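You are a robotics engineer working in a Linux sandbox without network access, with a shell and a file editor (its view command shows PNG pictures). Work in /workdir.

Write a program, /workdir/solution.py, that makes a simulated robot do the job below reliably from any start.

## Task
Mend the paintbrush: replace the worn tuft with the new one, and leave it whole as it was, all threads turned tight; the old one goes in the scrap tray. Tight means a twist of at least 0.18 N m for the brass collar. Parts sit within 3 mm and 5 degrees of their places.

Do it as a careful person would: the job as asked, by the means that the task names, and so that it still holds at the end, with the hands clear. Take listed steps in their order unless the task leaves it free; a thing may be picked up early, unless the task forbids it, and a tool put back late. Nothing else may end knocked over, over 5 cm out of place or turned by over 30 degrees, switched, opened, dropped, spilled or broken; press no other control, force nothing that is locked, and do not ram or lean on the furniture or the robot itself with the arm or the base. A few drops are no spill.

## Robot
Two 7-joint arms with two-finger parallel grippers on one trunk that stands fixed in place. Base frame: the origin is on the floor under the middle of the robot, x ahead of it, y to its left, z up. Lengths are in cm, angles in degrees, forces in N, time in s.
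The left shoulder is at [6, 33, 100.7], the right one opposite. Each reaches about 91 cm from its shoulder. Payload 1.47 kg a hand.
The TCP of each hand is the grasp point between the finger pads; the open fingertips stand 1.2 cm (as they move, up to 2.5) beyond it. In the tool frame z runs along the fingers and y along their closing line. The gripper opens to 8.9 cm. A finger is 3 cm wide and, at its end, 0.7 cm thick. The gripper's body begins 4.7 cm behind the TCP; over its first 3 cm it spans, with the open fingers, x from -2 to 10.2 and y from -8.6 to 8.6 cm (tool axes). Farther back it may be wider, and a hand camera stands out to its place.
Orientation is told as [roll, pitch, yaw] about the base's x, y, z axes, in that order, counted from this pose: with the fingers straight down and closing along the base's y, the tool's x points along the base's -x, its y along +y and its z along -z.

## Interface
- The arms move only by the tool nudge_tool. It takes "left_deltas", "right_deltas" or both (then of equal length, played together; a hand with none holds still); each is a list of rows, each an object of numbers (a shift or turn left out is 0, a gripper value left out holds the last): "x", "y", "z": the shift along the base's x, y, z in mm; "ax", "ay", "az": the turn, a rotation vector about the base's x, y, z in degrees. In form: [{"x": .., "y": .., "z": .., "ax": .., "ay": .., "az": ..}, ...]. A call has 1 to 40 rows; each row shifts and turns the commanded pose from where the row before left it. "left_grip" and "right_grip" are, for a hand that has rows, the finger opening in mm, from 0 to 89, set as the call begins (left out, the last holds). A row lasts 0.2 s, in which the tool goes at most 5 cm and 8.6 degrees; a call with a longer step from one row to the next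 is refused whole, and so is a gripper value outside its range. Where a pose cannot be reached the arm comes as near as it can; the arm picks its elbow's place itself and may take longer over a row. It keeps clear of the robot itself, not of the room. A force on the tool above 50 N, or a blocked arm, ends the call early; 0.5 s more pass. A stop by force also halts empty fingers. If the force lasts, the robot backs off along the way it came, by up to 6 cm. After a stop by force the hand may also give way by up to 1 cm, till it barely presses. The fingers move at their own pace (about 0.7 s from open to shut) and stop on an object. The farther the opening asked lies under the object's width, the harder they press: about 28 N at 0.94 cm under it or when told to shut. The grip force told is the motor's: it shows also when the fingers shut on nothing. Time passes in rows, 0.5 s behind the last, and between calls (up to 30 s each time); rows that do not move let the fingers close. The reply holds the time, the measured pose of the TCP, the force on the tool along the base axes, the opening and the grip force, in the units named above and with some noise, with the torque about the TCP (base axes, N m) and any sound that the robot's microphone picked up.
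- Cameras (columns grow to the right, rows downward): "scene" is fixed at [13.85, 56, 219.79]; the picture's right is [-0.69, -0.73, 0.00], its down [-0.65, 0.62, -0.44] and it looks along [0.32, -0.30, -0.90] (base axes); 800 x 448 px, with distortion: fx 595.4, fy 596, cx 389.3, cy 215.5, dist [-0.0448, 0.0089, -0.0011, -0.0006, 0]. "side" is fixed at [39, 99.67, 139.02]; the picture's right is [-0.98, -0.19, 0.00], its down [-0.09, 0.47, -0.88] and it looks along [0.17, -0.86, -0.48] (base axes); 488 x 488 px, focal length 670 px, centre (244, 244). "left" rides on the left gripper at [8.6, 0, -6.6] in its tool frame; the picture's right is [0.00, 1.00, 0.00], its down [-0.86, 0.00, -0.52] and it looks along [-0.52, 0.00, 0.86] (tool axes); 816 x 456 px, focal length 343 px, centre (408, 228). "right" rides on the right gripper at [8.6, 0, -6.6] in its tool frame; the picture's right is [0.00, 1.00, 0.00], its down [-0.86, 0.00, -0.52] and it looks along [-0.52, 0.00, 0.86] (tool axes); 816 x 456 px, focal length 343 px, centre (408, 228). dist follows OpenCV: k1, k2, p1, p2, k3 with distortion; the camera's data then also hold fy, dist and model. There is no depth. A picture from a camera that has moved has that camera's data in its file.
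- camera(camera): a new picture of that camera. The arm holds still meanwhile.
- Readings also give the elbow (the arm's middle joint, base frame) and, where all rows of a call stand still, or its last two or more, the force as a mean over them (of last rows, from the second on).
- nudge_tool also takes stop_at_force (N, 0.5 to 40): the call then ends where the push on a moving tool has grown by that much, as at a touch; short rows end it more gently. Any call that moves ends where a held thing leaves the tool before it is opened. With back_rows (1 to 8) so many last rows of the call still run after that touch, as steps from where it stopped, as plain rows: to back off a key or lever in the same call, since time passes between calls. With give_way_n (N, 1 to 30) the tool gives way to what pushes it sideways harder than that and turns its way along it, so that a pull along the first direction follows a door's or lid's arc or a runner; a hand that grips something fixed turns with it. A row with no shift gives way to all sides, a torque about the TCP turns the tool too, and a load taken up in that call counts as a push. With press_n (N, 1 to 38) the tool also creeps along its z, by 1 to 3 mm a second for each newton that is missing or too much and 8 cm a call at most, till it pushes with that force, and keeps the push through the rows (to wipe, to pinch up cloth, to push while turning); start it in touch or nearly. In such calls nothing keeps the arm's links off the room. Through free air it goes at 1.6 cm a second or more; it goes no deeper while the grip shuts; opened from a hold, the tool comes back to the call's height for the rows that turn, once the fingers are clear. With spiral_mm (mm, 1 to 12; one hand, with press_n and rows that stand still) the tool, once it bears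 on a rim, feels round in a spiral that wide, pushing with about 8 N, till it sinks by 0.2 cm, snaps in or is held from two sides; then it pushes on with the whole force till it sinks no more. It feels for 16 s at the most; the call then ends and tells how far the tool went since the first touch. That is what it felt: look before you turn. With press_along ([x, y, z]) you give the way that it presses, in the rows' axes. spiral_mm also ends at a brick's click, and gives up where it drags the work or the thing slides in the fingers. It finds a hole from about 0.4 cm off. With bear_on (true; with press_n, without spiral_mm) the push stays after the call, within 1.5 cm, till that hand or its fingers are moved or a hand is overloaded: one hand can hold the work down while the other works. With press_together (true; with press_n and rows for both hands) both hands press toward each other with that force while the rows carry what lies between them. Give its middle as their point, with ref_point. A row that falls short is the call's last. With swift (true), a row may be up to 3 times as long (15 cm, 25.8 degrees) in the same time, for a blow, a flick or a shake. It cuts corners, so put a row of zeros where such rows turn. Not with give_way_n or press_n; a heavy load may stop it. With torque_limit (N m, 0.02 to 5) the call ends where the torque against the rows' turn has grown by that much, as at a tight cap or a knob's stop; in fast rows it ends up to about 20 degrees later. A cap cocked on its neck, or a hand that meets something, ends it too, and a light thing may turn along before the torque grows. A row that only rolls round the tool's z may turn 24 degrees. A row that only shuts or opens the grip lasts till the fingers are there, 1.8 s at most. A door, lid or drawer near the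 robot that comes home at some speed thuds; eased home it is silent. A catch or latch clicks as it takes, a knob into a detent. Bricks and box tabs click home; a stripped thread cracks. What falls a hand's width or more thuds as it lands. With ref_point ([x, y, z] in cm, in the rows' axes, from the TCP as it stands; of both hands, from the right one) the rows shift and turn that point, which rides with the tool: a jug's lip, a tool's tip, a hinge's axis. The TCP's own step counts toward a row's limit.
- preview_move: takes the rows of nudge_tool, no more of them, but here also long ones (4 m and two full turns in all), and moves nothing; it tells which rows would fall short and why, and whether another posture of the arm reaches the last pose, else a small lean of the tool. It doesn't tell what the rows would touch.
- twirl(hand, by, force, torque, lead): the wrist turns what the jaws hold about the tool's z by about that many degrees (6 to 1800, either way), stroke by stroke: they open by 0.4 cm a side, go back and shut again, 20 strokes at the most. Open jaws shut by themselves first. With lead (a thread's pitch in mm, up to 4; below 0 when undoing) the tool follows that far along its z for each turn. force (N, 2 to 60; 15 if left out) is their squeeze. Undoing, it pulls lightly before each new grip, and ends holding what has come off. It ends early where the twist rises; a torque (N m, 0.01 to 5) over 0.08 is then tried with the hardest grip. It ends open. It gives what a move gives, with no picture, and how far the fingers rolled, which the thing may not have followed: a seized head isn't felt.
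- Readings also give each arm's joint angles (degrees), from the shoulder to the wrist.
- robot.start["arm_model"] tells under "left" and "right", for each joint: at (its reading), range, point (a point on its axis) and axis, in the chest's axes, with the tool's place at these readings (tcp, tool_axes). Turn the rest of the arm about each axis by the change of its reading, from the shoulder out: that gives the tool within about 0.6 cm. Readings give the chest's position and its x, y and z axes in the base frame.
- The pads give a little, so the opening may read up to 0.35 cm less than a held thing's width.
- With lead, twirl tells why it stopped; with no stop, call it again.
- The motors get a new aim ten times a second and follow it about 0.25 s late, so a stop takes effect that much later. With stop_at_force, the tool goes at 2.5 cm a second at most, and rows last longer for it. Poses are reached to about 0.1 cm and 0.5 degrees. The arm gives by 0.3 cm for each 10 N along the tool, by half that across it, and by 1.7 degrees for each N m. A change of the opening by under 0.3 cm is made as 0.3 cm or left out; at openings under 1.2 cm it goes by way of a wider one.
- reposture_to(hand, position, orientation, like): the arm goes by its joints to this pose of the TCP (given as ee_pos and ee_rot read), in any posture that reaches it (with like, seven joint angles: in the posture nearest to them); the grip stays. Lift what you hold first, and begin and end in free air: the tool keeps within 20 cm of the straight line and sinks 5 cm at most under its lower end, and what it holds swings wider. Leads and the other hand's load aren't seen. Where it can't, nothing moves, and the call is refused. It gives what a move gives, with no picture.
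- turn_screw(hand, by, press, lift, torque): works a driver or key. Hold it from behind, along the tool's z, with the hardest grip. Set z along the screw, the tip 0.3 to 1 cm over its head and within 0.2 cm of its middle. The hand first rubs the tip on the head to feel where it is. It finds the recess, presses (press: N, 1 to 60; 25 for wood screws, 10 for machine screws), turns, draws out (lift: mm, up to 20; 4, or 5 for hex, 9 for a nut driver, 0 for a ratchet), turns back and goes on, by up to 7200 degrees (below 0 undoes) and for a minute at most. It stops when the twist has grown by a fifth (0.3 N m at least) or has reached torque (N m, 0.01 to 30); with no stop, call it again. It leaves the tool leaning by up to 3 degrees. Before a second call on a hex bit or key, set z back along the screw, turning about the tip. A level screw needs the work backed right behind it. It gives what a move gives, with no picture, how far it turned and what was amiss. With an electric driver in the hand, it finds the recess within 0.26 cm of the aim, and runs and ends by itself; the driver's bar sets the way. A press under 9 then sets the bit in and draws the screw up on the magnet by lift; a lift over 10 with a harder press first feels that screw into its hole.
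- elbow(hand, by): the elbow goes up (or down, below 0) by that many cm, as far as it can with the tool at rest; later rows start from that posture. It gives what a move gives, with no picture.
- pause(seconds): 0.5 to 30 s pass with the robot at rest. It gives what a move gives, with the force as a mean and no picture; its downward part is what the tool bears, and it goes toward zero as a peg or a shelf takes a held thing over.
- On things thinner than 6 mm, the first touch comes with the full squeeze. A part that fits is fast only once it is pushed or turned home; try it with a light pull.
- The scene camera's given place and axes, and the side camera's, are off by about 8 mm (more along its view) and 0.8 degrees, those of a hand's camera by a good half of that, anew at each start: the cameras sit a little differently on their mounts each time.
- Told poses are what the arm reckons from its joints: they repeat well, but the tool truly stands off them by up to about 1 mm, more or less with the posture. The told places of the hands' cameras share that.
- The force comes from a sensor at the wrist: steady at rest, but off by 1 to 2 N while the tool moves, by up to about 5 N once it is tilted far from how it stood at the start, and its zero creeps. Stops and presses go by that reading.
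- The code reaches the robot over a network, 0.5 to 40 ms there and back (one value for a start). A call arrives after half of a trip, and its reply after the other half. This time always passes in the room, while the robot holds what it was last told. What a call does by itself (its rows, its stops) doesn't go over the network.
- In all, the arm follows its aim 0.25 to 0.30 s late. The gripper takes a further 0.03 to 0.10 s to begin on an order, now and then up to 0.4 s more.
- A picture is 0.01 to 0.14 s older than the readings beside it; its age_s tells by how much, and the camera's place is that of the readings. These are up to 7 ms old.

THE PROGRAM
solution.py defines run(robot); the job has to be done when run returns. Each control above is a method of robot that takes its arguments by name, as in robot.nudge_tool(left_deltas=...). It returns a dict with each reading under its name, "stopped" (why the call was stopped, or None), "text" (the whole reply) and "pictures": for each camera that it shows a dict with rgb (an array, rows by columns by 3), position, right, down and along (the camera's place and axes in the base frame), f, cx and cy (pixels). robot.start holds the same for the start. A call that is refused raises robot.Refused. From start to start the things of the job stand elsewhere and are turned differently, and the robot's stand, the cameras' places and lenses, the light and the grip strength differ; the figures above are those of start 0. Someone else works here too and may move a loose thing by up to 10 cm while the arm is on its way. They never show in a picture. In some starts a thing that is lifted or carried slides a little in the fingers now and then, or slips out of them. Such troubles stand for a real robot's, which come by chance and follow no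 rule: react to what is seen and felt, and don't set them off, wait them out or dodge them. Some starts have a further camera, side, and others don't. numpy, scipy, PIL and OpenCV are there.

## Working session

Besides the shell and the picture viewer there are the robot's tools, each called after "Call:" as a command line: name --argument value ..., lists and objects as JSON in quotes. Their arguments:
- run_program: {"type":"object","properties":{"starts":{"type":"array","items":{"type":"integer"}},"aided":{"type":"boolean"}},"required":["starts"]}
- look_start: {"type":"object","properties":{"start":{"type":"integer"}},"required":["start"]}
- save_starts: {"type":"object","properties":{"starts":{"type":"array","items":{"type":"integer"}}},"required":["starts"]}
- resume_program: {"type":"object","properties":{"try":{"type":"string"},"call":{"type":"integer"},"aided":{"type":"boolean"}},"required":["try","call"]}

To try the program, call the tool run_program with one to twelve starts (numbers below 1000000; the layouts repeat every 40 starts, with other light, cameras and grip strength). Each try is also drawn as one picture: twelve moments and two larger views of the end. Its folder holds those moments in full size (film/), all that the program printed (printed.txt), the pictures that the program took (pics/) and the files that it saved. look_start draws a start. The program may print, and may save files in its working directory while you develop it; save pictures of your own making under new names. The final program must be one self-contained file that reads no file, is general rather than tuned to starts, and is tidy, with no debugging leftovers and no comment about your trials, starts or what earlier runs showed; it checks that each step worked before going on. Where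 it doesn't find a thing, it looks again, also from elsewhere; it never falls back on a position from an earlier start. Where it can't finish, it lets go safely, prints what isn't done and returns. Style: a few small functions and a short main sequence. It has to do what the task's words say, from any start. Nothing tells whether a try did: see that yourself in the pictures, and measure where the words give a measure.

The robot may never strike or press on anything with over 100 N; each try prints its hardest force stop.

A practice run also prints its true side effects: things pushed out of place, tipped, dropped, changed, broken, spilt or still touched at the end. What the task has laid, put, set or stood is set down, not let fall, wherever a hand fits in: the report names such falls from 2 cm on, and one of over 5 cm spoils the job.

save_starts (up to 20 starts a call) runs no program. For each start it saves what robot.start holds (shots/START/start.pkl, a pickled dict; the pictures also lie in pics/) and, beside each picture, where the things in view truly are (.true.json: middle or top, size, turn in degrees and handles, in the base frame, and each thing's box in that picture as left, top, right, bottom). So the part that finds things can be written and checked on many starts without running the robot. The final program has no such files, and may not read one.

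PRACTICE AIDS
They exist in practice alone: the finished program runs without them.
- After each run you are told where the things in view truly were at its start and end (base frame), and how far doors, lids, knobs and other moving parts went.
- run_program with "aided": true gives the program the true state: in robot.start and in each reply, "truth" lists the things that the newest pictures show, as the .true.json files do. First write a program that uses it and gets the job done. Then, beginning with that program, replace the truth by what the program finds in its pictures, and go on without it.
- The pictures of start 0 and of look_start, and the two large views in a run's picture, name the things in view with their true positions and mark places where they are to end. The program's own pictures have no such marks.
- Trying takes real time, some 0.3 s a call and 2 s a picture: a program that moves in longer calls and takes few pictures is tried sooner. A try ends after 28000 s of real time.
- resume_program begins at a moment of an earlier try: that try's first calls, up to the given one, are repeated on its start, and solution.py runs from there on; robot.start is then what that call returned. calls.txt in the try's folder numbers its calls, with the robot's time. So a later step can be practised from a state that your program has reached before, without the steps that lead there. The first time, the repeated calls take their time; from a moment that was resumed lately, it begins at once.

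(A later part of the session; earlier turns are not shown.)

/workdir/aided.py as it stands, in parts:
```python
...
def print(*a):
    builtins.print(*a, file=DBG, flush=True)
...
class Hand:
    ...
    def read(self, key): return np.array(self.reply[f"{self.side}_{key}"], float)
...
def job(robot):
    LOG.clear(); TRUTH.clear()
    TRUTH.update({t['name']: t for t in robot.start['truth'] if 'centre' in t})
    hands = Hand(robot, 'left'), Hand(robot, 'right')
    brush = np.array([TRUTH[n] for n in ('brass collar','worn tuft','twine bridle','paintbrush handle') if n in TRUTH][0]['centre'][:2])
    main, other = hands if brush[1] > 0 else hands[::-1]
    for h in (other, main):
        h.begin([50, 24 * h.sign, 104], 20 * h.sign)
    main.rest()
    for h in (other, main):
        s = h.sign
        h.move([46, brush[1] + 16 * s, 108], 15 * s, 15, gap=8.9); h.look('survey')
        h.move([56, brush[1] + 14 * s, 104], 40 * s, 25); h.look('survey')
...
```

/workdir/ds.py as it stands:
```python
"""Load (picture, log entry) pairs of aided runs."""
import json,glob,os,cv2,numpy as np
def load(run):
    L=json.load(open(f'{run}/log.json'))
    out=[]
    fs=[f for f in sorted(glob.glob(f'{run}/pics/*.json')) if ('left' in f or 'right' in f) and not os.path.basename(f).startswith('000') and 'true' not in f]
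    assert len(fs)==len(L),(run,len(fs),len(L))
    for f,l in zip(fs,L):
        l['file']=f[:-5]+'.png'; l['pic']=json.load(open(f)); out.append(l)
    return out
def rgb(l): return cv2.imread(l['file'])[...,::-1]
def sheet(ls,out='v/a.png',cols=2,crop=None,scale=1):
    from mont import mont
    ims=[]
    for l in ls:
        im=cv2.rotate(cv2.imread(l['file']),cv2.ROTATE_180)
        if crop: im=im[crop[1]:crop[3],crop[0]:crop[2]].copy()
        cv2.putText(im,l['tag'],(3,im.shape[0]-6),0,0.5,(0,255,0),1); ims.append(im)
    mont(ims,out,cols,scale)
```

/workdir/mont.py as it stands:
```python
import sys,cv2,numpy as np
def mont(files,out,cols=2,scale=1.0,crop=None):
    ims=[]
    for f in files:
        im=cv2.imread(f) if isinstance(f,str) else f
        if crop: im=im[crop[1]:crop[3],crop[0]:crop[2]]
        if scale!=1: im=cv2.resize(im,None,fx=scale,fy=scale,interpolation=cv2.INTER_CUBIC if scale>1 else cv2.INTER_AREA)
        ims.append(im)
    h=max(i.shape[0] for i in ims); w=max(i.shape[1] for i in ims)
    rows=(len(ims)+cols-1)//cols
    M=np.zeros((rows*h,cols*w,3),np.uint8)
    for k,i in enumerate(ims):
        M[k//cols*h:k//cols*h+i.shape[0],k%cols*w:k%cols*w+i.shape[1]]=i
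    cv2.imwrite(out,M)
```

```bash
cd /workdir && cat > mkds.py <<'E'
"""Calibrate every aided run with the screws and store the result."""
from ds import *
import pickle,sys
from scipy.optimize import least_squares
from scipy.spatial.transform import Rotation as R
def blobs(im,grey):
    f=cv2.GaussianBlur(im.astype(np.float32),(0,0),.7)+4
    y=np.log(f[...,1]/f[...,2])-np.log(grey[1]/grey[2])
    n,lab,st,c=cv2.connectedComponentsWithStats((y>.55).astype(np.uint8))
    return np.array([c[i] for i in range(1,n) if 20<st[i,4]<400 and st[i,4]>.55*st[i,2]*st[i,3]])
def proj(p,P,q):
    A=np.array([p['right'],p['down'],p['along']]); d=(P-np.array(p['position']))@A.T
    d=d@R.from_rotvec(q[3:6]).as_matrix().T+q[:3]
    return d[...,:2]/d[...,2:]*p['f']+[p['cx'],p['cy']]
def samp(im,uv):
    uv=np.round(uv.reshape(-1,2)).astype(int); ok=(uv[:,0]>=0)&(uv[:,0]<im.shape[1])&(uv[:,1]>=0)&(uv[:,1]<im.shape[0])
    return im[uv[ok,1],uv[ok,0]]
if __name__=='__main__':
  D=[]
  for run in sorted(glob.glob('runs/01[1234]_*')):
    try: L=load(run)
    except Exception as e: continue
    if len(L)<10: continue
    b=np.round([l['truth']['brass collar']['centre'][:2] for l in L if 'brass collar' in l['truth']][0])
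    for side in ('left','right'):
        Ls=[l for l in L if l['side']==side]
        G=np.stack(np.meshgrid(np.arange(-17,8.),np.arange(-25,26.),[74]),-1).reshape(-1,3)+[*b,0]
        grey=np.median(np.concatenate([samp(rgb(l),proj(l['pic'],G,np.zeros(6))) for l in Ls[:2]]),0)
        S=np.array([[1,1],[1,-1],[-1,1],[-1,-1]])*[2.8,3.8]
        pts=lambda q: np.c_[q[6:8]+S,np.full(4,79.)]
        q=np.r_[np.zeros(6),b]
        V=[(l['pic'],blobs(rgb(l),grey)) for l in Ls if l['tag'].split()[0] in('calib','high','around','placed','low','survey')]
        for gate in (16,10,5,3):
            M=[]
            for p,B in V:
                if len(B)==0: continue
                for k,u in enumerate(proj(p,pts(q),q)):
                    d=np.linalg.norm(B-u,axis=1)
                    if d.min()<gate: M.append((p,k,B[d.argmin()]))
            r=least_squares(lambda q:np.r_[np.concatenate([proj(p,pts(q),q)[k]-u for p,k,u in M]),q[:3]/.5*.3,q[3:6]/.008*.3],q,loss='soft_l1',f_scale=.5); q=r.x
        if r.fun.std()>.5 or np.abs(q[6:]-b).max()>.14: print(run,side,len(M),'rms %.2f'%r.fun.std(),np.round(q[6:8]-b,2),grey)
        for l in Ls: l.update(q=q[:6],block=q[6:8],brush=b,grey=grey,run=run)
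    D+=L
  pickle.dump(D,open('ds.pkl','wb')); print(len(D))
  g=np.unique([l['grey'] for l in D],axis=0); print(np.percentile(g,[0,10,50,90,100],axis=0), np.percentile(g[:,0]/g[:,2],[0,50,100]))
E
python mkds.py
cat > colours.py <<'E'
from mkds import *
import collections
D=pickle.load(open('ds.pkl','rb')); C=collections.defaultdict(list)
for l in D:
    tag=l['tag'].split()[0]
    if tag not in('hover','high','calib','placed','carried','table','survey'): continue
    im=cv2.GaussianBlur(rgb(l).astype(np.float32),(0,0),.8); f=np.log(im+6)-np.log(l['grey']+6)
    F=np.dstack([f.mean(-1),f[...,0]-f[...,1],f[...,1]-f[...,2]])
    cam=np.array(l['pic']['position'])
    def add(name,P):
        uv=proj(l['pic'],np.array(P),l['q']).reshape(-1,2); uv=uv[(uv[:,1]<280)|(abs(uv[:,0]-408)<45)]
        s=samp(F,uv)
        if len(s): C[name].append(s)
    def ringpts(c,r,z,span=np.pi):
        a=np.arctan2(*(cam[:2]-c[:2])[::-1])+np.linspace(-span,span,15); return np.c_[c[0]+r*np.cos(a),c[1]+r*np.sin(a),np.full(15,z)]
    for n,t in l['truth'].items():
        c=np.array(t['centre']); z0,z1=t['foot_top_z']
        if t['tilt']>3: continue
        aimed=n in l['tag'] and tag in('hover','carried')
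        if n=='brass collar' and aimed: add('collar top',ringpts(c,1.75,z1)); add('collar side',ringpts(c,2.25,z0+1,.8))
        if n=='clamp ring' and aimed: add('ring top',ringpts(c,1.5,z1)); add('ring side',ringpts(c,1.8,z0+.45,.8))
        if n=='twine bridle' and aimed: add('bridle top',ringpts(c,1.38,z1)); add('bridle side',ringpts(c,1.6,z0+.9,.8))
        if n=='new tuft' and (aimed or tag=='calib'): add('new base',ringpts(c,1.5,z0+.5,.8)); add('new hair',ringpts(c,.9,z0+3.5,.6))
        if n=='worn tuft' and tag=='calib': add('worn hair',ringpts(c,.9,z0+5.5,.6))
        if n=='scrap tray' and tag=='survey': add('tray',ringpts(c,4.2,74.4))
    b=l['brush']
    if tag=='calib': add('block top',ringpts(b,3,79,1.))
    if tag in('calib','placed'): add('table',np.r_[ringpts(b,8,74,.8)])
    if tag=='survey': add('leaflet',[[b[0]+18,b[1]+y,82] for y in range(-10,10)])
for k,v in C.items():
    v=np.concatenate(v); print('%-12s'%k,len(v),*[np.round(np.percentile(v[:,i],[3,15,50,85,97]),2) for i in range(3)])
E
python colours.py
```

```text
runs/011_start0 right 13 rms 0.70 [-0.09  0.12] [111. 106. 109.]
runs/012_start0 left 85 rms 0.69 [0.04 0.07] [86. 81. 81.]
runs/012_start3 right 12 rms 0.19 [-0.05  0.16] [124. 119. 112.]
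runs/013_start11 left 88 rms 0.68 [0.11 0.15] [114. 111. 108.]
runs/013_start11 right 12 rms 0.43 [0.13 0.35] [116. 120. 120.]
runs/013_start37 right 86 rms 0.28 [-0.04  0.15] [101. 100. 102.]
runs/013_start7 right 15 rms 0.43 [0.15 0.1 ] [117. 112. 104.]
runs/014_start19 right 45 rms 0.50 [ 0.01 -0.  ] [125. 124. 121.]
runs/014_start21 left 45 rms 0.30 [-0.01  0.15] [113. 110. 112.]
runs/014_start23 right 44 rms 0.30 [0.15 0.02] [118. 112. 106.]
runs/014_start26 right 45 rms 0.27 [ 0.01 -0.16] [134. 127. 122.]
1456
[[ 86.   81.   79. ]
 [ 96.2  93.2  91.1]
 [112.5 109.5 106.5]
 [134.  126.  123.8]
 [145.  133.  132. ]] [0.94782609 1.05555556 1.21367521]Traceback (most recent call last):
  File "/workdir/colours.py", line 17, in <module>
    c=np.array(t['centre']); z0,z1=t['foot_top_z']
                                   ~^^^^^^^^^^^^^^
KeyError: 'foot_top_z'
```

```bash
cd /workdir && sed -i "s/c=np.array(t\['centre'\]); z0,z1=t\['foot_top_z'\]/c=np.array(t['centre']); z0,z1=t.get('foot_top_z',(0,0))/; s/if t\['tilt'\]>3: continue/if t.get('tilt',9)>3: continue/" colours.py && python colours.py
```

```text
tray         1259 [-0.52 -0.42 -0.28 -0.11  0.45] [-0.43 -0.37 -0.31 -0.22 -0.02] [-0.36 -0.33 -0.3  -0.24 -0.01]
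new base     2341 [-1.66 -1.45 -1.08 -0.59 -0.24] [-0.01  0.01  0.07  0.14  0.24] [0.01 0.03 0.07 0.15 0.69]
new hair     2179 [-0.92 -0.67 -0.42 -0.19 -0.02] [0.07 0.09 0.12 0.15 0.19] [0.3  0.35 0.4  0.46 0.53]
block top    2430 [-0.56 -0.5  -0.4  -0.31 -0.23] [0.2  0.22 0.24 0.26 0.27] [0.18 0.21 0.24 0.26 0.29]
table        3984 [-0.33 -0.21 -0.09  0.01  0.09] [-0.02 -0.01 -0.    0.01  0.02] [-0.01  0.    0.01  0.02  0.03]
worn hair    2025 [-1.93 -1.65 -1.38 -1.15 -0.98] [0.41 0.5  0.63 0.74 0.83] [0.09 0.14 0.19 0.24 0.3 ]
bridle top   615 [-0.75 -0.4  -0.09  0.21  0.43] [0.07 0.11 0.16 0.19 0.22] [0.13 0.19 0.28 0.36 0.47]
bridle side  681 [-1.18 -0.77 -0.48 -0.27 -0.08] [0.19 0.2  0.21 0.23 0.25] [0.46 0.48 0.52 0.56 0.61]
collar top   552 [-0.45 -0.19  0.05  0.5   0.74] [-0.03  0.07  0.23  0.25  0.29] [0.13 0.59 0.96 1.05 1.11]
collar side  739 [-1.1  -0.95 -0.77 -0.6  -0.4 ] [0.17 0.21 0.27 0.33 0.41] [0.44 0.64 0.91 1.14 1.3 ]
ring top     632 [-0.11  0.14  0.39  0.54  0.66] [0.   0.03 0.04 0.05 0.07] [0.07 0.11 0.13 0.15 0.16]
ring side    710 [-0.3  -0.12  0.16  0.36  0.45] [0.03 0.05 0.06 0.08 0.09] [0.13 0.16 0.18 0.2  0.21]
leaflet      114 [-0.77 -0.41  0.51  0.6   0.68] [-0.04  0.01  0.03  0.22  0.27] [0.04 0.06 0.07 0.44 0.74]
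```

```bash
cd /workdir && cat > prof.py <<'E'
from mkds import *
D=pickle.load(open('ds.pkl','rb'))
from mont import mont
def profile(sel,name,rs,hs,arc,z0=None):
    acc=np.zeros((len(hs),len(rs))); n=0
    for l in D:
        if not sel(l) or name not in l['truth']: continue
        t=l['truth'][name]; c=np.array(t['centre']); foot=t['foot_top_z'][0] if z0 is None else z0
        c[:2]+=l['block']-l['brush']
        f=np.log(cv2.GaussianBlur(rgb(l).astype(np.float32),(0,0),.8)+12)
        gx,gy=cv2.Sobel(f,-1,1,0)/8,cv2.Sobel(f,-1,0,1)/8
        cam=np.array(l['pic']['position']); a=np.arctan2(*(cam[:2]-c[:2])[::-1])+np.linspace(-arc,arc,41)
        P=np.stack(np.broadcast_arrays(c[0]+rs[None,:,None]*np.cos(a),c[1]+rs[None,:,None]*np.sin(a),foot+hs[:,None,None]+0*a),-1)
        uv=proj(l['pic'],P,l['q']).astype(np.float32); tg=np.gradient(uv,axis=2); tg/=np.linalg.norm(tg,axis=-1,keepdims=True)
        m=uv.reshape(-1,41,2)
        g=cv2.remap(gx,m,None,1)*tg.reshape(-1,41,2)[...,1:]-cv2.remap(gy,m,None,1)*tg.reshape(-1,41,2)[...,:1]
        g=np.linalg.norm(g,axis=-1); acc+=(g/(g+.1)).mean(-1).reshape(acc.shape); n+=1
    acc/=n
    pk=(acc==cv2.dilate(acc,np.ones((7,7))))&(acc>.6*acc.max())
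    print(name,n,'arc %.1f'%arc,sorted([(round(acc[i,j],2),'r%.2f h%.2f'%(rs[j],hs[i])) for i,j in zip(*np.nonzero(pk))],reverse=True)[:6].__repr__().replace('np.float64',''))
rs=np.arange(.9,2.6,.025)
for name,H in (('clamp ring',.9),('brass collar',2.3),('twine bridle',1.8),('new tuft',1.2)):
    for arc in (np.pi,1.2):
        profile(lambda l:l['tag'] in('hover '+name,'around '+name) and l['truth'].get(name,{}).get('foot_top_z',[99])[0]<75,name,rs,np.arange(-.3,H+.4,.025),arc,74)
profile(lambda l:l['tag'] in('lifted worn tuft',),'paintbrush handle',rs,np.arange(9,11.2,.025),1.5,74.6)
profile(lambda l:l['tag'] in('high new tuft','placed worn tuft','carried worn tuft'),'paintbrush handle',rs,np.arange(9,11.2,.025),np.pi,74.6)
E
python prof.py
```

```text
clamp ring 25 arc 3.1 [((0.78), 'r1.13 h0.93'), ((0.7), 'r1.80 h0.90')]
clamp ring 25 arc 1.2 [((0.8), 'r1.13 h0.93'), ((0.67), 'r1.83 h0.95'), ((0.57), 'r1.80 h0.08')]
brass collar 26 arc 3.1 [((0.82), 'r1.18 h2.30'), ((0.67), 'r2.28 h2.30')]
brass collar 26 arc 1.2 [((0.83), 'r1.18 h2.30'), ((0.7), 'r2.25 h2.28'), ((0.65), 'r2.13 h1.85'), ((0.65), 'r2.08 h1.70'), ((0.6), 'r2.20 h-0.02')]
twine bridle 20 arc 3.1 [((0.76), 'r1.13 h1.83'), ((0.57), 'r1.45 h1.83'), ((0.53), 'r1.25 h2.03'), ((0.52), 'r1.43 h1.53'), ((0.48), 'r1.63 h1.33'), ((0.46), 'r1.35 h-0.20')]
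twine bridle 20 arc 1.2 [((0.8), 'r1.10 h1.78'), ((0.55), 'r1.48 h1.85'), ((0.53), 'r1.55 h0.13'), ((0.51), 'r1.25 h1.35')]
new tuft 24 arc 3.1 [((0.52), 'r1.48 h0.13'), ((0.5), 'r1.50 h1.13'), ((0.5), 'r1.03 h1.33'), ((0.4), 'r1.10 h0.45'), ((0.4), 'r0.93 h0.48'), ((0.39), 'r1.00 h0.28')]
new tuft 24 arc 1.2 [((0.74), 'r1.48 h0.15'), ((0.62), 'r0.98 h1.23'), ((0.58), 'r1.55 h1.20')]
paintbrush handle 12 arc 1.5 [((0.74), 'r1.80 h9.28'), ((0.73), 'r1.83 h9.88'), ((0.6), 'r1.78 h10.80'), ((0.59), 'r1.80 h11.05'), ((0.58), 'r1.60 h10.48'), ((0.57), 'r1.60 h10.60')]
paintbrush handle 36 arc 3.1 [((0.54), 'r1.60 h10.65'), ((0.52), 'r1.85 h9.35'), ((0.51), 'r1.90 h10.03'), ((0.5), 'r1.68 h9.75'), ((0.44), 'r1.28 h10.13'), ((0.34), 'r1.05 h11.18')]
```

```bash
cd /workdir && cat > part_head.py <<'E'
"""Mend the paintbrush: strip it, scrap the worn tuft and build it up again round the new one.

Lengths are in cm and angles in degrees, in the base frame. A part's foot is the middle of its
lower face when it stands upright.
"""
from collections import namedtuple

import cv2
import numpy as np
from scipy.optimize import least_squares
from scipy.spatial.transform import Rotation

UP = np.array([0.0, 0.0, 1.0])
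TABLE = 74.0
BLOCK = np.array([3.8, 4.8, 5.0])  # half length, half width and height of the brush's block
SCREWS = np.array([[2.8 * x, 3.8 * y, 5.0] for x in (-1, 1) for y in (-1, 1)])
TRAY = np.array([6.0, 5.0, 2.6])  # half length, half width and height
TRAY_FLOOR = 0.4

# Middle and spread of log brightness, log red/green and log green/blue, against the table's grey.
GREY = (-0.1, 0.0, 0.01), (0.5, 0.06, 0.06)
PAPER = (0.5, 0.03, 0.07), (0.3, 0.08, 0.08)
IVORY = (0.3, 0.045, 0.15), (0.55, 0.07, 0.075)
BRASS = (-0.2, 0.26, 1.0), (1.2, 0.2, 0.45)
TWINE = (-0.3, 0.2, 0.44), (0.8, 0.09, 0.22)
STRAW = (-0.42, 0.12, 0.4), (0.8, 0.08, 0.17)
MAROON = (-1.35, 0.63, 0.19), (0.9, 0.33, 0.22)
BLACK = (-1.3, 0.06, 0.06), (0.6, 0.2, 0.2)
BROWN = (-0.45, 0.24, 0.24), (0.5, 0.09, 0.1)
BLUE = (-0.3, -0.31, -0.3), (0.7, 0.2, 0.17)

# seat: height of the foot over the table when mounted; tips: height of the fingertips over the
# foot in a grip; bodies: cylinders (radius, bottom, top, colour); rims: circular edges (radius,
# height, half of the arc that faces a camera above).
Part = namedtuple("Part", "name width height seat tips bodies rims")
CUP = Part("handle", 3.7, 1.4, 9.9, 0.0, ((1.85, 0.0, 1.4, BRASS),),
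           ((1.6, 1.37, 180), (1.82, 0.0, 70)))
TUFT_RIMS = (1.48, 0.14, 70), (1.5, 1.15, 110)
WORN = Part("worn tuft", 2.05, 7.4, 10.5, 3.6,
            ((1.5, 0.0, 1.2, BLACK), (1.0, 1.8, 6.6, MAROON)), TUFT_RIMS)
NEW = Part("new tuft", 2.05, 7.4, 10.5, 3.6,
           ((1.5, 0.0, 1.2, BLACK), (1.0, 1.8, 6.6, STRAW)), TUFT_RIMS)
RING = Part("clamp ring", 3.6, 0.9, 11.7, 0.15, ((1.8, 0.0, 0.9, IVORY),),
            ((1.13, 0.92, 180), (1.8, 0.9, 180), (1.8, 0.06, 70)))
COLLAR = Part("brass collar", 4.5, 2.3, 10.7, 0.65, ((2.27, 0.0, 2.3, BRASS),),
              ((1.18, 2.3, 180), (2.27, 2.3, 180), (2.2, 0.0, 70)))
BRIDLE = Part("twine bridle", 3.2, 1.8, 13.0, 0.35, ((1.6, 0.0, 1.8, TWINE),),
              ((1.12, 1.81, 180), (1.46, 1.83, 180), (1.55, 0.13, 70)))


def unit(vectors):
    return vectors / (np.linalg.norm(vectors, axis=-1, keepdims=True) + 1e-9)


def level(angles):
    """Level unit vectors at these headings."""
    angles = np.radians(angles)
    return np.stack([np.cos(angles), np.sin(angles), np.zeros_like(angles)], -1)


def grid(*ranges):
    return np.stack(np.meshgrid(*ranges, indexing="ij"), -1).reshape(-1, len(ranges)).astype(float)

E
cat > part_vision.py <<'E'

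# ---------------------------------------------------------------- seeing

class View:
    """One picture of a hand's camera, in colours relative to the table's grey."""

    def __init__(self, picture, grey=None):
        self.picture = picture
        self.aim(np.zeros(6), np.zeros(3))
        rgb = cv2.GaussianBlur(np.asarray(picture["rgb"], np.float32), (0, 0), 0.8)
        if grey is None:
            patch = grid(np.arange(45, 70), np.arange(-25, 25), [TABLE])
            seen = self.sample(rgb, patch)
            grey = np.median(seen[seen.min(-1) > 0], axis=0)
        self.grey = grey
        red, green, blue = np.moveaxis(np.log((rgb + 6) / (grey + 6)), -1, 0)
        self.features = np.dstack([(red + green + blue) / 3, red - green, green - blue])
        self.slopes = [cv2.Sobel(np.log(rgb + 12), -1, *order) / 8 for order in ((1, 0), (0, 1))]
        self.masks = {}

    def aim(self, mount, bias):
        """Correct the told pose by the error of the camera's mount and that of the arm."""
        told = np.array([self.picture[axis] for axis in ("right", "down", "along")])
        self.axes = Rotation.from_rotvec(mount[3:]).as_matrix() @ told
        self.origin = np.array(self.picture["position"]) - mount[:3] @ self.axes - bias
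        return self

    def project(self, points):
        local = (points - self.origin) @ self.axes.T
        centre = self.picture["cx"], self.picture["cy"]
        return local[..., :2] / np.maximum(local[..., 2:], 0.1) * self.picture["f"] + centre

    def sample(self, image, points):
        pixels = self.project(points).astype(np.float32).reshape(-1, points.shape[-2], 2)
        values = cv2.remap(image, pixels, None, cv2.INTER_LINEAR)
        return values.reshape(points.shape[:-1] + image.shape[2:])

    def mask(self, colour):
        """How well each pixel fits the colour, from 0 to 1."""
        if colour not in self.masks:
            distance = (((self.features - colour[0]) / colour[1]) ** 2).sum(-1)
            self.masks[colour] = (1 / (1 + distance ** 3)).astype(np.float32)
        return self.masks[colour]

    def share(self, colour, points):
        return self.sample(self.mask(colour), points).mean(-1)


def colour_score(view, part, feet, axis=UP):
    """How well the part's colours fill its outline, and end there, if it had these feet."""
    scores = []
    for radius, bottom, top, colour in part.bodies:
        middles = feet[:, None] + axis * (bottom + top) / 2
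        sight = unit(middles - view.origin)
        across = unit(np.cross(sight, axis))
        turn = level(np.arange(7.5, 360, 15))
        outward = turn[:, :1] * across + turn[:, 1:2] * np.cross(sight, across)
        along = (outward @ axis)[..., None]
        outline = (middles + radius * unit(outward - along * axis)
                   + np.clip(along * 3, -1, 1) * axis * (top - bottom) / 2)
        scores.append(view.share(colour, outline - 0.3 * outward)
                      - 0.7 * view.share(colour, outline + 0.4 * outward))
    return np.prod(np.maximum(scores, 0), axis=0) ** (1 / len(scores))


def edge_score(view, part, feet):
    """How much contrast lies along the rims of the upright part, if it had these feet."""
    towards = view.origin - feet.mean(0)
    heading = np.degrees(np.arctan2(towards[1], towards[0]))
    spokes = [(radius * level(heading + np.arange(-arc, arc + 1, 8.0)), height)
              for radius, height, arc in part.rims]
    rims = np.concatenate([spoke + height * UP for spoke, height in spokes])
    ahead = feet.mean(0) + rims + 0.01 * np.cross(UP, rims)
    tangents = unit(view.project(ahead) - view.project(feet.mean(0) + rims))
    slope_x, slope_y = (view.sample(slope, feet[:, None] + rims) for slope in view.slopes)
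    contrast = np.linalg.norm(slope_x * tangents[:, 1:] - slope_y * tangents[:, :1], axis=-1)
    return (contrast / (contrast + 0.1)).mean(-1)


def climb(score, start, spans, rounds=3):
    """The best place within the spans (vectors) round start, by ever finer grids."""
    steps = grid(*[np.linspace(-1, 1, 11)] * len(spans)) @ np.array(spans)
    for k in range(rounds):
        trials = start + steps / 4 ** k
        values = score(trials)
        start = trials[values.argmax()]
    return start, values.max()


def fit(view, part, guess, reach, rise=0.0):
    """Foot and colour score of an upright part within reach of the guess, and rise of its height."""
    flat = np.eye(3)[:2]
    sight = unit(guess - view.origin)
    depth = [sight / abs(sight[2])] if rise else []
    rough = [*flat * reach, *np.multiply(depth, rise)]
    foot, _ = climb(lambda feet: colour_score(view, part, feet), guess, rough, 2)
    fine = [*flat * min(reach, 0.35), *np.multiply(depth, min(rise, 0.5))]
    foot, _ = climb(lambda feet: edge_score(view, part, feet), foot, fine)
    return foot, colour_score(view, part, foot[None])[0]
E
cat > evalfit.py <<'E'
exec(open('part_head.py').read()+open('part_vision.py').read())
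import pickle,collections,sys
from ds import rgb
D=pickle.load(open('ds.pkl','rb'))
PARTS={p.name:p for p in (WORN,NEW,RING,COLLAR,BRIDLE)}
def view(l): return View({**l['pic'],'rgb':rgb(l)},l['grey'].astype(np.float32)).aim(l['q'],np.r_[l['block']-l['brush'],0])
def report(R):
    for k in sorted(R):
        v=np.array([x[0] for x in R[k]]); e=np.linalg.norm(v[:,:3],axis=1); w=R[k][e.argmax()][1]
        print('%-28s n%3d mean'%(k,len(v)),np.round(v[:,:3].mean(0),2),'sd',np.round(v[:,:3].std(0),2),'max %.2f'%e.max(),'col',np.round(np.percentile(v[:,3],[0,50]),2),'edge',np.round(np.percentile(v[:,4],[0,50]),2),w)
if __name__=='__main__':
  R=collections.defaultdict(list); rng=np.random.default_rng(0)
  for l in D:
    w=l['tag'].split(' ',1)
    if len(w)<2 or w[0] not in sys.argv[1:] or w[1] not in l['truth']: continue
    t=l['truth'][w[1]]; p=PARTS[w[1]]
    if t['tilt']>3: continue
    foot=np.array([*t['centre'][:2],t['foot_top_z'][0]]); held=w[0] in('carried','lifted','down','gripped')
    on=abs(foot[2]-74-p.seat)<.6
    if not held and foot[2]<74.2: foot[2]=74
    v=view(l)
    f,s=fit(v,p,foot+rng.uniform(-1,1,3)*([.3,.3,.3] if held else [.8,.8,0]),.7 if held else 1.5,.7 if held else 0)
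    r=Rotation.from_euler('z',l['rot'][2],degrees=True)
    R[l['tag']+(' M' if on and not held else '')].append((np.r_[r.inv().apply(f-foot),s,edge_score(v,p,f[None])[0]],l['file'][5:].replace('/pics','')))
  report(R)
E
time python evalfit.py high hover placed carried
```

```text
carried brass collar         n 38 mean [-0.   -0.    0.01] sd [0.17 0.05 0.25] max 1.47 col [0.34 0.79] edge [0.32 0.72] 012_start3/126_left.png
carried clamp ring           n 36 mean [ 0.1  -0.01 -0.09] sd [0.13 0.04 0.14] max 0.71 col [0.38 0.79] edge [0.37 0.6 ] 012_start5/145_left.png
carried new tuft             n 12 mean [ 0.17 -0.02 -0.24] sd [0.11 0.04 0.18] max 0.70 col [0.36 0.48] edge [0.6  0.71] 012_start3/197_left.png
carried twine bridle         n 37 mean [ 0.11 -0.   -0.09] sd [0.26 0.05 0.2 ] max 1.99 col [0.28 0.54] edge [0.55 0.67] 013_start37/347_right.png
carried worn tuft            n 12 mean [ 0.13 -0.02 -0.17] sd [0.08 0.04 0.15] max 0.43 col [0.42 0.48] edge [0.64 0.69] 013_start13/165_right.png
high brass collar            n 13 mean [-0. -0.  0.] sd [0.05 0.04 0.  ] max 0.10 col [0.78 0.83] edge [0.73 0.77] 013_start9/232_left.png
high brass collar M          n 27 mean [-0.02 -0.    0.  ] sd [0.02 0.04 0.  ] max 0.10 col [0.34 0.64] edge [0.63 0.67] 012_start4/050_left.png
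high clamp ring              n 13 mean [ 0.02 -0.03  0.  ] sd [0.04 0.03 0.  ] max 0.11 col [0.46 0.77] edge [0.78 0.81] 013_start11/205_left.png
high clamp ring M            n 24 mean [ 0.01 -0.    0.  ] sd [0.03 0.04 0.  ] max 0.09 col [0.67 0.73] edge [0.64 0.67] 011_start15/134_right.png
high new tuft                n 12 mean [-0.03 -0.02  0.  ] sd [0.09 0.06 0.  ] max 0.20 col [0.56 0.63] edge [0.64 0.67] 012_start6/178_right.png
high twine bridle            n 10 mean [ 0.02 -0.06  0.  ] sd [0.03 0.03 0.  ] max 0.13 col [0.72 0.75] edge [0.71 0.73] 012_start0/304_left.png
high twine bridle M          n 27 mean [-0.02  0.01  0.  ] sd [0.03 0.04 0.  ] max 0.14 col [0.53 0.63] edge [0.59 0.62] 014_start19/031_right.png
high worn tuft M             n 12 mean [0.03 0.   0.  ] sd [0.05 0.06 0.  ] max 0.20 col [0.27 0.41] edge [0.69 0.72] 012_start0/152_left.png
hover brass collar           n 13 mean [ 0.   -0.02  0.  ] sd [0.05 0.05 0.  ] max 0.13 col [0.39 0.79] edge [0.76 0.79] 013_start9/236_left.png
hover clamp ring             n 13 mean [ 0.01 -0.    0.  ] sd [0.04 0.04 0.  ] max 0.09 col [0.78 0.93] edge [0.76 0.77] 012_start4/202_left.png
hover new tuft               n 12 mean [-0.03 -0.01  0.  ] sd [0.04 0.06 0.  ] max 0.19 col [0.57 0.65] edge [0.66 0.7 ] 011_start15/181_right.png
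hover twine bridle           n 10 mean [ 0.   -0.04  0.  ] sd [0.03 0.03 0.  ] max 0.10 col [0.65 0.88] edge [0.65 0.7 ] 012_start5/311_left.png
placed brass collar          n 24 mean [-0.02 -0.01  0.  ] sd [0.04 0.04 0.  ] max 0.14 col [0.76 0.82] edge [0.73 0.78] 012_start0/126_left.png
placed brass collar M        n 12 mean [ 0.01 -0.02  0.  ] sd [0.04 0.02 0.  ] max 0.09 col [0.28 0.64] edge [0.62 0.64] 012_start4/247_left.png
placed clamp ring            n 24 mean [ 0.03 -0.01  0.  ] sd [0.04 0.04 0.  ] max 0.17 col [0.16 0.83] edge [0.79 0.81] 012_start0/150_left.png
placed clamp ring M          n 12 mean [ 0.01 -0.    0.  ] sd [0.04 0.04 0.  ] max 0.09 col [0.72 0.74] edge [0.63 0.65] 013_start16/228_right.png
placed new tuft M            n 12 mean [ 0.04 -0.    0.  ] sd [0.1  0.05 0.  ] max 0.23 col [0.17 0.42] edge [0.6  0.73] 011_start15/202_right.png
placed twine bridle          n 27 mean [ 0.03 -0.03  0.  ] sd [0.04 0.03 0.  ] max 0.12 col [0.57 0.73] edge [0.71 0.74] 013_start37/052_right.png
placed twine bridle M        n 10 mean [-0.03 -0.    0.  ] sd [0.04 0.03 0.  ] max 0.16 col [0.69 0.75] edge [0.53 0.58] 013_start11/340_left.png
placed worn tuft             n 12 mean [ 0.   -0.01  0.  ] sd [0.07 0.05 0.  ] max 0.16 col [0.5  0.54] edge [0.66 0.69] 013_start9/178_left.png
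real	0m47.291s
user	0m44.730s
sys	0m1.760s
```

```bash
cd /workdir && cat > part_scene.py <<'E'


def find_block(views):
    """Middle of the brown block that has the collar standing over it, or None."""
    spots = grid(np.arange(42, 78, 0.5), np.arange(-28, 28, 0.5), [TABLE])
    top = grid(np.linspace(-3.3, 3.3, 5), np.linspace(-4.3, 4.3, 6), [BLOCK[2]])
    scores = np.max([view.share(BROWN, spots[:, None] + top)
                     * colour_score(view, COLLAR, spots + COLLAR.seat * UP) for view in views], axis=0)
    return spots[scores.argmax()] if scores.max() > 0.15 else None


def find_screws(view):
    """Pixels of small round brass spots on brown wood."""
    brass = (view.mask(BRASS) > 0.4).astype(np.uint8)
    wood = cv2.blur(view.mask(BROWN), (27, 27))
    _, _, stats, middles = cv2.connectedComponentsWithStats(brass)
    return np.array([(u, v) for (u, v), (_, _, width, height, area) in zip(middles[1:], stats[1:])
                     if 0.6 * width * height < area < 400 and area > 12
                     and wood[int(v), int(u)] > 0.25]).reshape(-1, 2)


def calibrate(views, block):
    """Error of the camera's mount, and the block's middle as this arm reckons it, from the block's
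    screws; None if too few of them agree."""
    def screws(view, values):
        return view.aim(values[:6], np.zeros(3)).project(SCREWS + [*values[6:], TABLE])

    def misfit(values):
        errors = [(screws(view, values)[which] - pixels).ravel() for view, which, pixels in pairs]
        return np.concatenate([*errors, values[:3] / 0.8, values[3:6] / 0.012])

    seen = [(view, find_screws(view)) for view in views]
    values = np.array([0, 0, 0, 0, 0, 0, *block[:2]])
    for gate in (28, 14, 6, 3):
        pairs = []
        for view, pixels in seen:
            if len(pixels):
                apart = np.linalg.norm(screws(view, values)[:, None] - pixels, axis=-1)
                near = apart.min(1) < gate
                pairs.append((view, near, pixels[apart.argmin(1)[near]]))
        values = least_squares(misfit, values, loss="soft_l1", x_scale="jac").x
    if sum(near.sum() for _, near, _ in pairs) < 9:
        return None
    return values[:6], np.array([*values[6:], TABLE])


def find_tray(views, block):
    """Middle and heading of the blue tray, or None unless most of it is seen."""
    xs, ys = np.arange(-28, 22, 0.25), np.arange(-36, 36, 0.25)
    points = block + grid(xs, ys, [TRAY[2] / 2]).reshape(len(xs), len(ys), 3)
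    blue = np.max([view.sample(view.mask(BLUE), points) for view in views], axis=0) > 0.5
    _, labels, stats, _ = cv2.connectedComponentsWithStats(blue.astype(np.uint8))
    if len(stats) < 2:
        return None
    patch = points[labels == 1 + stats[1:, cv2.CC_STAT_AREA].argmax()]
    middle, sides, heading = cv2.minAreaRect(patch[:, :2].astype(np.float32))
    if not (9 < min(sides) and 11 < max(sides) < 17):
        return None
    return np.array([*middle, TABLE]), heading + 90 * (sides[1] > sides[0])


def find_leaflet(views, block):
    """A point on the line where the leaflet stands on the table, and the way to its back."""
    lines = grid(np.arange(6, 30, 0.25), np.arange(-20, 20.5))
    back = level(lines[:, 1])[:, None]
    points = block + lines[:, :1, None] * back + np.cross(UP, back) * np.arange(-20, 21.0)[:, None]
    scores = sum((view.sample(view.mask(PAPER), points + 0.7 * back)
                  * view.sample(view.mask(GREY), points - 0.7 * back)).mean(-1) for view in views)
    best = scores.argmax()
    return block + lines[best, 0] * back[best, 0], back[best, 0]
E
cat > evalscene.py <<'E'
exec(open('part_head.py').read()+open('part_vision.py').read()+open('part_scene.py').read())
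import pickle,collections,sys,time
from ds import rgb
D=pickle.load(open('ds.pkl','rb'))
runs=collections.defaultdict(list)
for l in D: runs[l['run'],l['side']].append(l)
for (run,side),L in runs.items():
    if len(L)<12: continue
    T={}
    for l in L[:5]: T.update(l['truth'])
    b=np.r_[L[0]['brush'],74]
    v0=View({**L[0]['pic'],'rgb':rgb(L[0])}); V=[v0]+[View({**l['pic'],'rgb':rgb(l)},v0.grey) for l in L[1:5]]
    blk=find_block(V[:1]); ok=blk is not None
    if not ok: blk=find_block(V[:2])
    c=calibrate([V[0]]+V[2:],blk)
    if c is None: print(run,'calib failed'); continue
    for v in V: v.aim(c[0],np.zeros(3))
    # error at the hover point against the all-views calibration
    l=L[2]; P=np.array(l['pos'])-[0,0,4]; ref=View({**l['pic'],'rgb':rgb(l)},v0.grey).aim(l['q'],np.zeros(3))
    e=(V[2].project(P)-ref.project(P))/343*13
    tr=find_tray([V[0]]+V[2:],c[1]); t=T['scrap tray']
    p,n=find_leaflet(V[2:],c[1]); lf=T['paintbrush leaflet']; a=level(lf['yaw']+90.); foot=np.array(lf['centre'])-a*lf['size'][1]/2
    spots=c[1]+grid(np.arange(-20,18,.5),np.arange(-32,30,.5),[0]); spots=spots[(spots-p)@n<-1]
    S=np.max([colour_score(v,NEW,spots) for v in V],0); nt=np.array(T['new tuft']['centre'][:2]); far=np.linalg.norm(spots[:,:2]-nt,axis=1)>2.5
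    print(run[5:],'blk',ok,np.round((blk-b)[:2],1),'cal',np.round((c[1]-b)[:2],2),np.round(e,2),'tray',None if tr is None else (np.round(tr[0][:2]-t['centre'][:2],1).tolist(),round((tr[1]-t['yaw']+90)%180-90)),'leaf %.1f %.0f'%((p-foot)@a,np.degrees(np.arctan2(n[1],n[0]))-lf['yaw']-90),'tuft %.2f other %.2f'%(S[~far].max(),S[far].max()))
E
time python evalscene.py
```

```text
011_start0 blk True [0. 0.] cal [0.07 0.03] [ 0.02 -0.01] tray ([0.1, 0.6], 0) leaf 0.3 1 tuft 0.71 other 0.21
011_start15 blk False [0.5 0.5] cal [ 0.09 -0.03] [0.05 0.01] tray ([0.3, 0.4], -1) leaf 0.5 0 tuft 0.51 other 0.20
012_start0 blk True [0.  0.5] cal [0.02 0.06] [ 0.03 -0.08] tray ([0.1, 0.6], 0) leaf 0.2 1 tuft 0.69 other 0.24
012_start1 blk True [-0.5  0.5] cal [-0.03  0.11] [-0.04 -0.  ] tray ([0.3, 0.8], -1) leaf 0.3 0 tuft 0.64 other 0.27
012_start3 blk False [ 0.5 -1. ] cal [0.01 0.01] [0.   0.05] tray ([0.4, 0.6], 0) leaf 0.4 0 tuft 0.73 other 0.21
012_start4 blk True [ 0.5 -0.5] cal [0.09 0.02] [ 0.05 -0.01] tray ([0.3, 0.4], 0) leaf 0.4 1 tuft 0.63 other 0.26
012_start5 blk True [-0.5  0. ] cal [-0.01 -0.11] [0.02 0.12] tray ([-0.1, 0.4], 0) leaf 0.1 0 tuft 0.68 other 0.25
012_start6 blk False [1.  0.5] cal [-0.02 -0.07] [ 0.05 -0.03] tray ([0.2, 0.4], -1) leaf 0.0 0 tuft 0.74 other 0.30
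013_start10 blk True [-0.5 -0.5] cal [-0.11 -0.05] [0.03 0.03] tray ([0.0, 0.3], 0) leaf -0.1 0 tuft 0.69 other 0.20
013_start11 blk True [0. 0.] cal [0.12 0.19] [0.03 0.03] tray ([0.3, 1.0], 0) leaf 0.5 0 tuft 0.70 other 0.24
013_start13 blk True [0.  0.5] cal [-0.07  0.02] [-0.01  0.01] tray ([0.2, 0.5], -1) leaf -0.0 0 tuft 0.59 other 0.25
013_start16 blk True [-0.5 -0.5] cal [ 0.   -0.02] [-0.05  0.03] tray ([0.3, 0.3], 0) leaf 0.3 0 tuft 0.72 other 0.24
013_start37 blk True [ 0.  -0.5] cal [-0.07  0.13] [ 0.04 -0.02] tray ([-0.3, 0.5], 0) leaf 0.1 0 tuft 0.71 other 0.26
013_start7 blk True [0. 0.] cal [0.13 0.13] [0.01 0.  ] tray ([0.3, -0.2], -1) leaf 0.2 1 tuft 0.70 other 0.18
013_start9 blk True [ 0. -1.] cal [-0.01 -0.11] [ 0.02 -0.07] tray ([0.1, 0.4], 0) leaf 0.1 0 tuft 0.69 other 0.22
014_start17 blk True [-1.  0.] cal [-0.06 -0.03] [0.02 0.01] tray ([0.0, 0.6], 0) leaf 0.2 1 tuft 0.72 other 0.27
014_start18 blk True [0. 0.] cal [0.02 0.  ] [-0.    0.01] tray ([-0.1, 0.5], 0) leaf 0.2 0 tuft 0.71 other 0.23
014_start19 blk True [ 0.  -0.5] cal [0.04 0.06] [0.03 0.07] tray ([0.6, 0.5], 0) leaf 0.3 0 tuft 0.54 other 0.26
014_start20 blk True [ 0.5 -0.5] cal [0.04 0.01] [-0.02 -0.06] tray ([-0.1, 0.6], 0) leaf 0.1 0 tuft 0.66 other 0.27
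014_start21 blk True [-1.  0.] cal [-0.01  0.15] [-0.01 -0.  ] tray ([-0.2, 0.7], 1) leaf 0.2 1 tuft 0.72 other 0.29
014_start22 blk True [0.5 0. ] cal [-0.01  0.06] [ 0.01 -0.02] tray ([0.0, 0.6], 0) leaf 0.2 0 tuft 0.66 other 0.26
014_start23 blk True [0. 0.] cal [0.13 0.  ] [-0.04  0.01] tray ([0.3, 0.3], 0) leaf 0.4 0 tuft 0.62 other 0.22
014_start24 blk True [1. 0.] cal [-0.01  0.06] [-0.   -0.02] tray ([0.0, 0.5], 1) leaf 0.2 1 tuft 0.65 other 0.21
014_start25 blk True [0.5 0. ] cal [ 0.06 -0.08] [-0.01 -0.06] tray ([0.0, 0.4], -1) leaf 0.1 1 tuft 0.68 other 0.24
014_start26 blk True [ 0.  -0.5] cal [ 0.01 -0.16] [ 0.03 -0.03] tray ([0.1, 0.2], 0) leaf 0.2 0 tuft 0.66 other 0.17
014_start27 blk True [0.5 0.5] cal [ 0.06 -0.11] [ 0.05 -0.03] tray ([0.4, 0.5], -1) leaf 0.4 0 tuft 0.67 other 0.15
014_start27 blk True [0. 0.] cal [-0.07  0.01] [-0.05 -0.04] tray ([-0.0, 0.5], 0) leaf -0.0 -1 tuft 0.68 other 0.18
014_start28 blk True [ 1.5 -0.5] cal [0.11 0.04] [-0.03  0.03] tray ([-0.0, 0.5], 0) leaf 0.2 0 tuft 0.70 other 0.22
real	0m45.712s
user	0m45.347s
sys	0m1.097s
```

```bash
cd /workdir && python - <<'E'
import json
L=json.load(open('runs/012_start3/log.json'))
last=None
for l in L:
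    t=l['truth'].get('clamp ring')
    if t and t['centre'][2]<75 and (last is None or abs(t['centre'][1]-last)>.3 or 'new' in l['tag']): print(l['tag'],l['pos'],t['centre']); last=t['centre'][1]
E
```

```text
down clamp ring [50.04, -13.97, 76.55] [50.0, -14.0, 74.5]
high new tuft [57.03, 11.18, 95.31] [50.0, -14.0, 74.4]
hover new tuft [57.05, 11.17, 85.08] [50.0, -14.0, 74.4]
around new tuft [56.98, 11.14, 80.17] [50.0, -14.0, 74.4]
gripped new tuft [57.05, 11.26, 80.15] [50.0, -14.0, 74.4]
lifted new tuft [57.03, 11.27, 93.68] [50.0, -14.0, 74.4]
carried new tuft [64.98, 1.02, 93.61] [50.0, -14.0, 74.4]
down new tuft [65.03, 1.0, 90.63] [50.0, -14.0, 74.4]
placed new tuft [65.01, 1.01, 95.33] [50.0, -14.0, 74.4]
hover clamp ring [49.99, -13.99, 78.56] [48.9, -5.5, 74.4]
```

```bash
cd /workdir && for f in runs/013_start{9,10,11,13,16,37}/debug.txt; do grep -A6 "^do [0-9].*torque" $f | cut -c1-130 | grep -v "TEXT\|^==\|^{\|^grip\|in hand" | tr '\n' '|' | sed 's/  */ /g'; echo; done; grep -h "^down" runs/013_start{9,10,11,13,16,37}/debug.txt | awk '{printf "%s ", $2} NR%8==0{print ""}'; grep -h "^grip" runs/01[34]*/debug.txt | sed 's/.*gap //' | awk '{print $1}' | sort | uniq -c | tr '\n' ' '
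```

```text
do 6 l t 320.8 [60.05, 10.99, 87.7] [0.1, 0.0, 173.8] F [0.1, -0.3, 0.3] Tz 0.02 gap 4.48 27.3 J [45, 29, -28, 96, 16, 58, 6] stop| 0.12 4.48| 0.3 4.48| 0.33 4.48|
do 6 r t 304.1 [60.04, -8.98, 87.71] [-0.2, 0.4, -25.5] F [0.2, 0.6, 0.2] Tz -0.01 gap 4.64 25.4 J [29, 28, -7, 94, 4, 58, -133] s| -0.01 4.64| 0.18 4.64| 0.34 4.64|
do 6 l t 314.4 [64.98, 1.01, 87.84] [0.0, -0.2, -174.1] F [-0.1, 0.4, -0.2] Tz -0.03 gap 4.64 24.0 J [51, 53, -41, 63, 33, 75, 20]| -0.01 4.64| 0.27 4.64| 0.33 4.64|
do 6 r t 317.4 [60.04, -3.99, 87.78] [0.1, -0.1, -36.3] F [0.4, -0.5, 0.4] Tz 0.01 gap 4.49 27.1 J [34, 32, -7, 87, 4, 60, -118] s| 0.19 4.49| 0.29 4.49| 0.34 4.49|
do 6 r t 316.1 [60.02, -8.98, 87.68] [-0.3, 0.2, -25.1] F [0.0, 0.6, 0.0] Tz 0.0 gap 4.65 27.9 J [32, 29, -9, 94, 5, 58, -134] sto| -0.01 4.65| 0.26 4.65| 0.34 4.65|
do 6 r t 340.8 [60.02, -9.0, 87.66] [0.2, 0.0, -24.4] F [-0.3, 0.2, 0.1] Tz 0.0 gap 4.65 27.9 J [20, 28, 4, 94, -2, 58, -130] stop| -0.01 4.65| 0.21 4.65| 0.35 4.65|
0.05 0.04 0.04 0.02 0.02 0.06 1.42 -0.06 
0.03 0.04 -0.05 0.06 -0.02 -0.11 1.30 -0.08 
0.04 0.06 -0.05 0.02 0.05 0.06 0.05 -0.04 
-0.02 0.35 0.04 0.08 0.04 0.02 -0.03 0.05 
-0.05 0.07 0.02 0.04 0.06 -0.09 -0.10 -0.02 
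-0.08 0.09 0.01 0.00 -0.04 0.07 1.39 -0.07 
      1 2.0       1 2.03       1 2.04       5 2.07       4 2.08       1 3.08       2 3.12       1 3.15       6 3.16       2 3.19      13 3.2       2 3.55       5 3.56       1 3.57       3 3.59       9 3.6       4 3.61       3 4.48       4 4.49 
```

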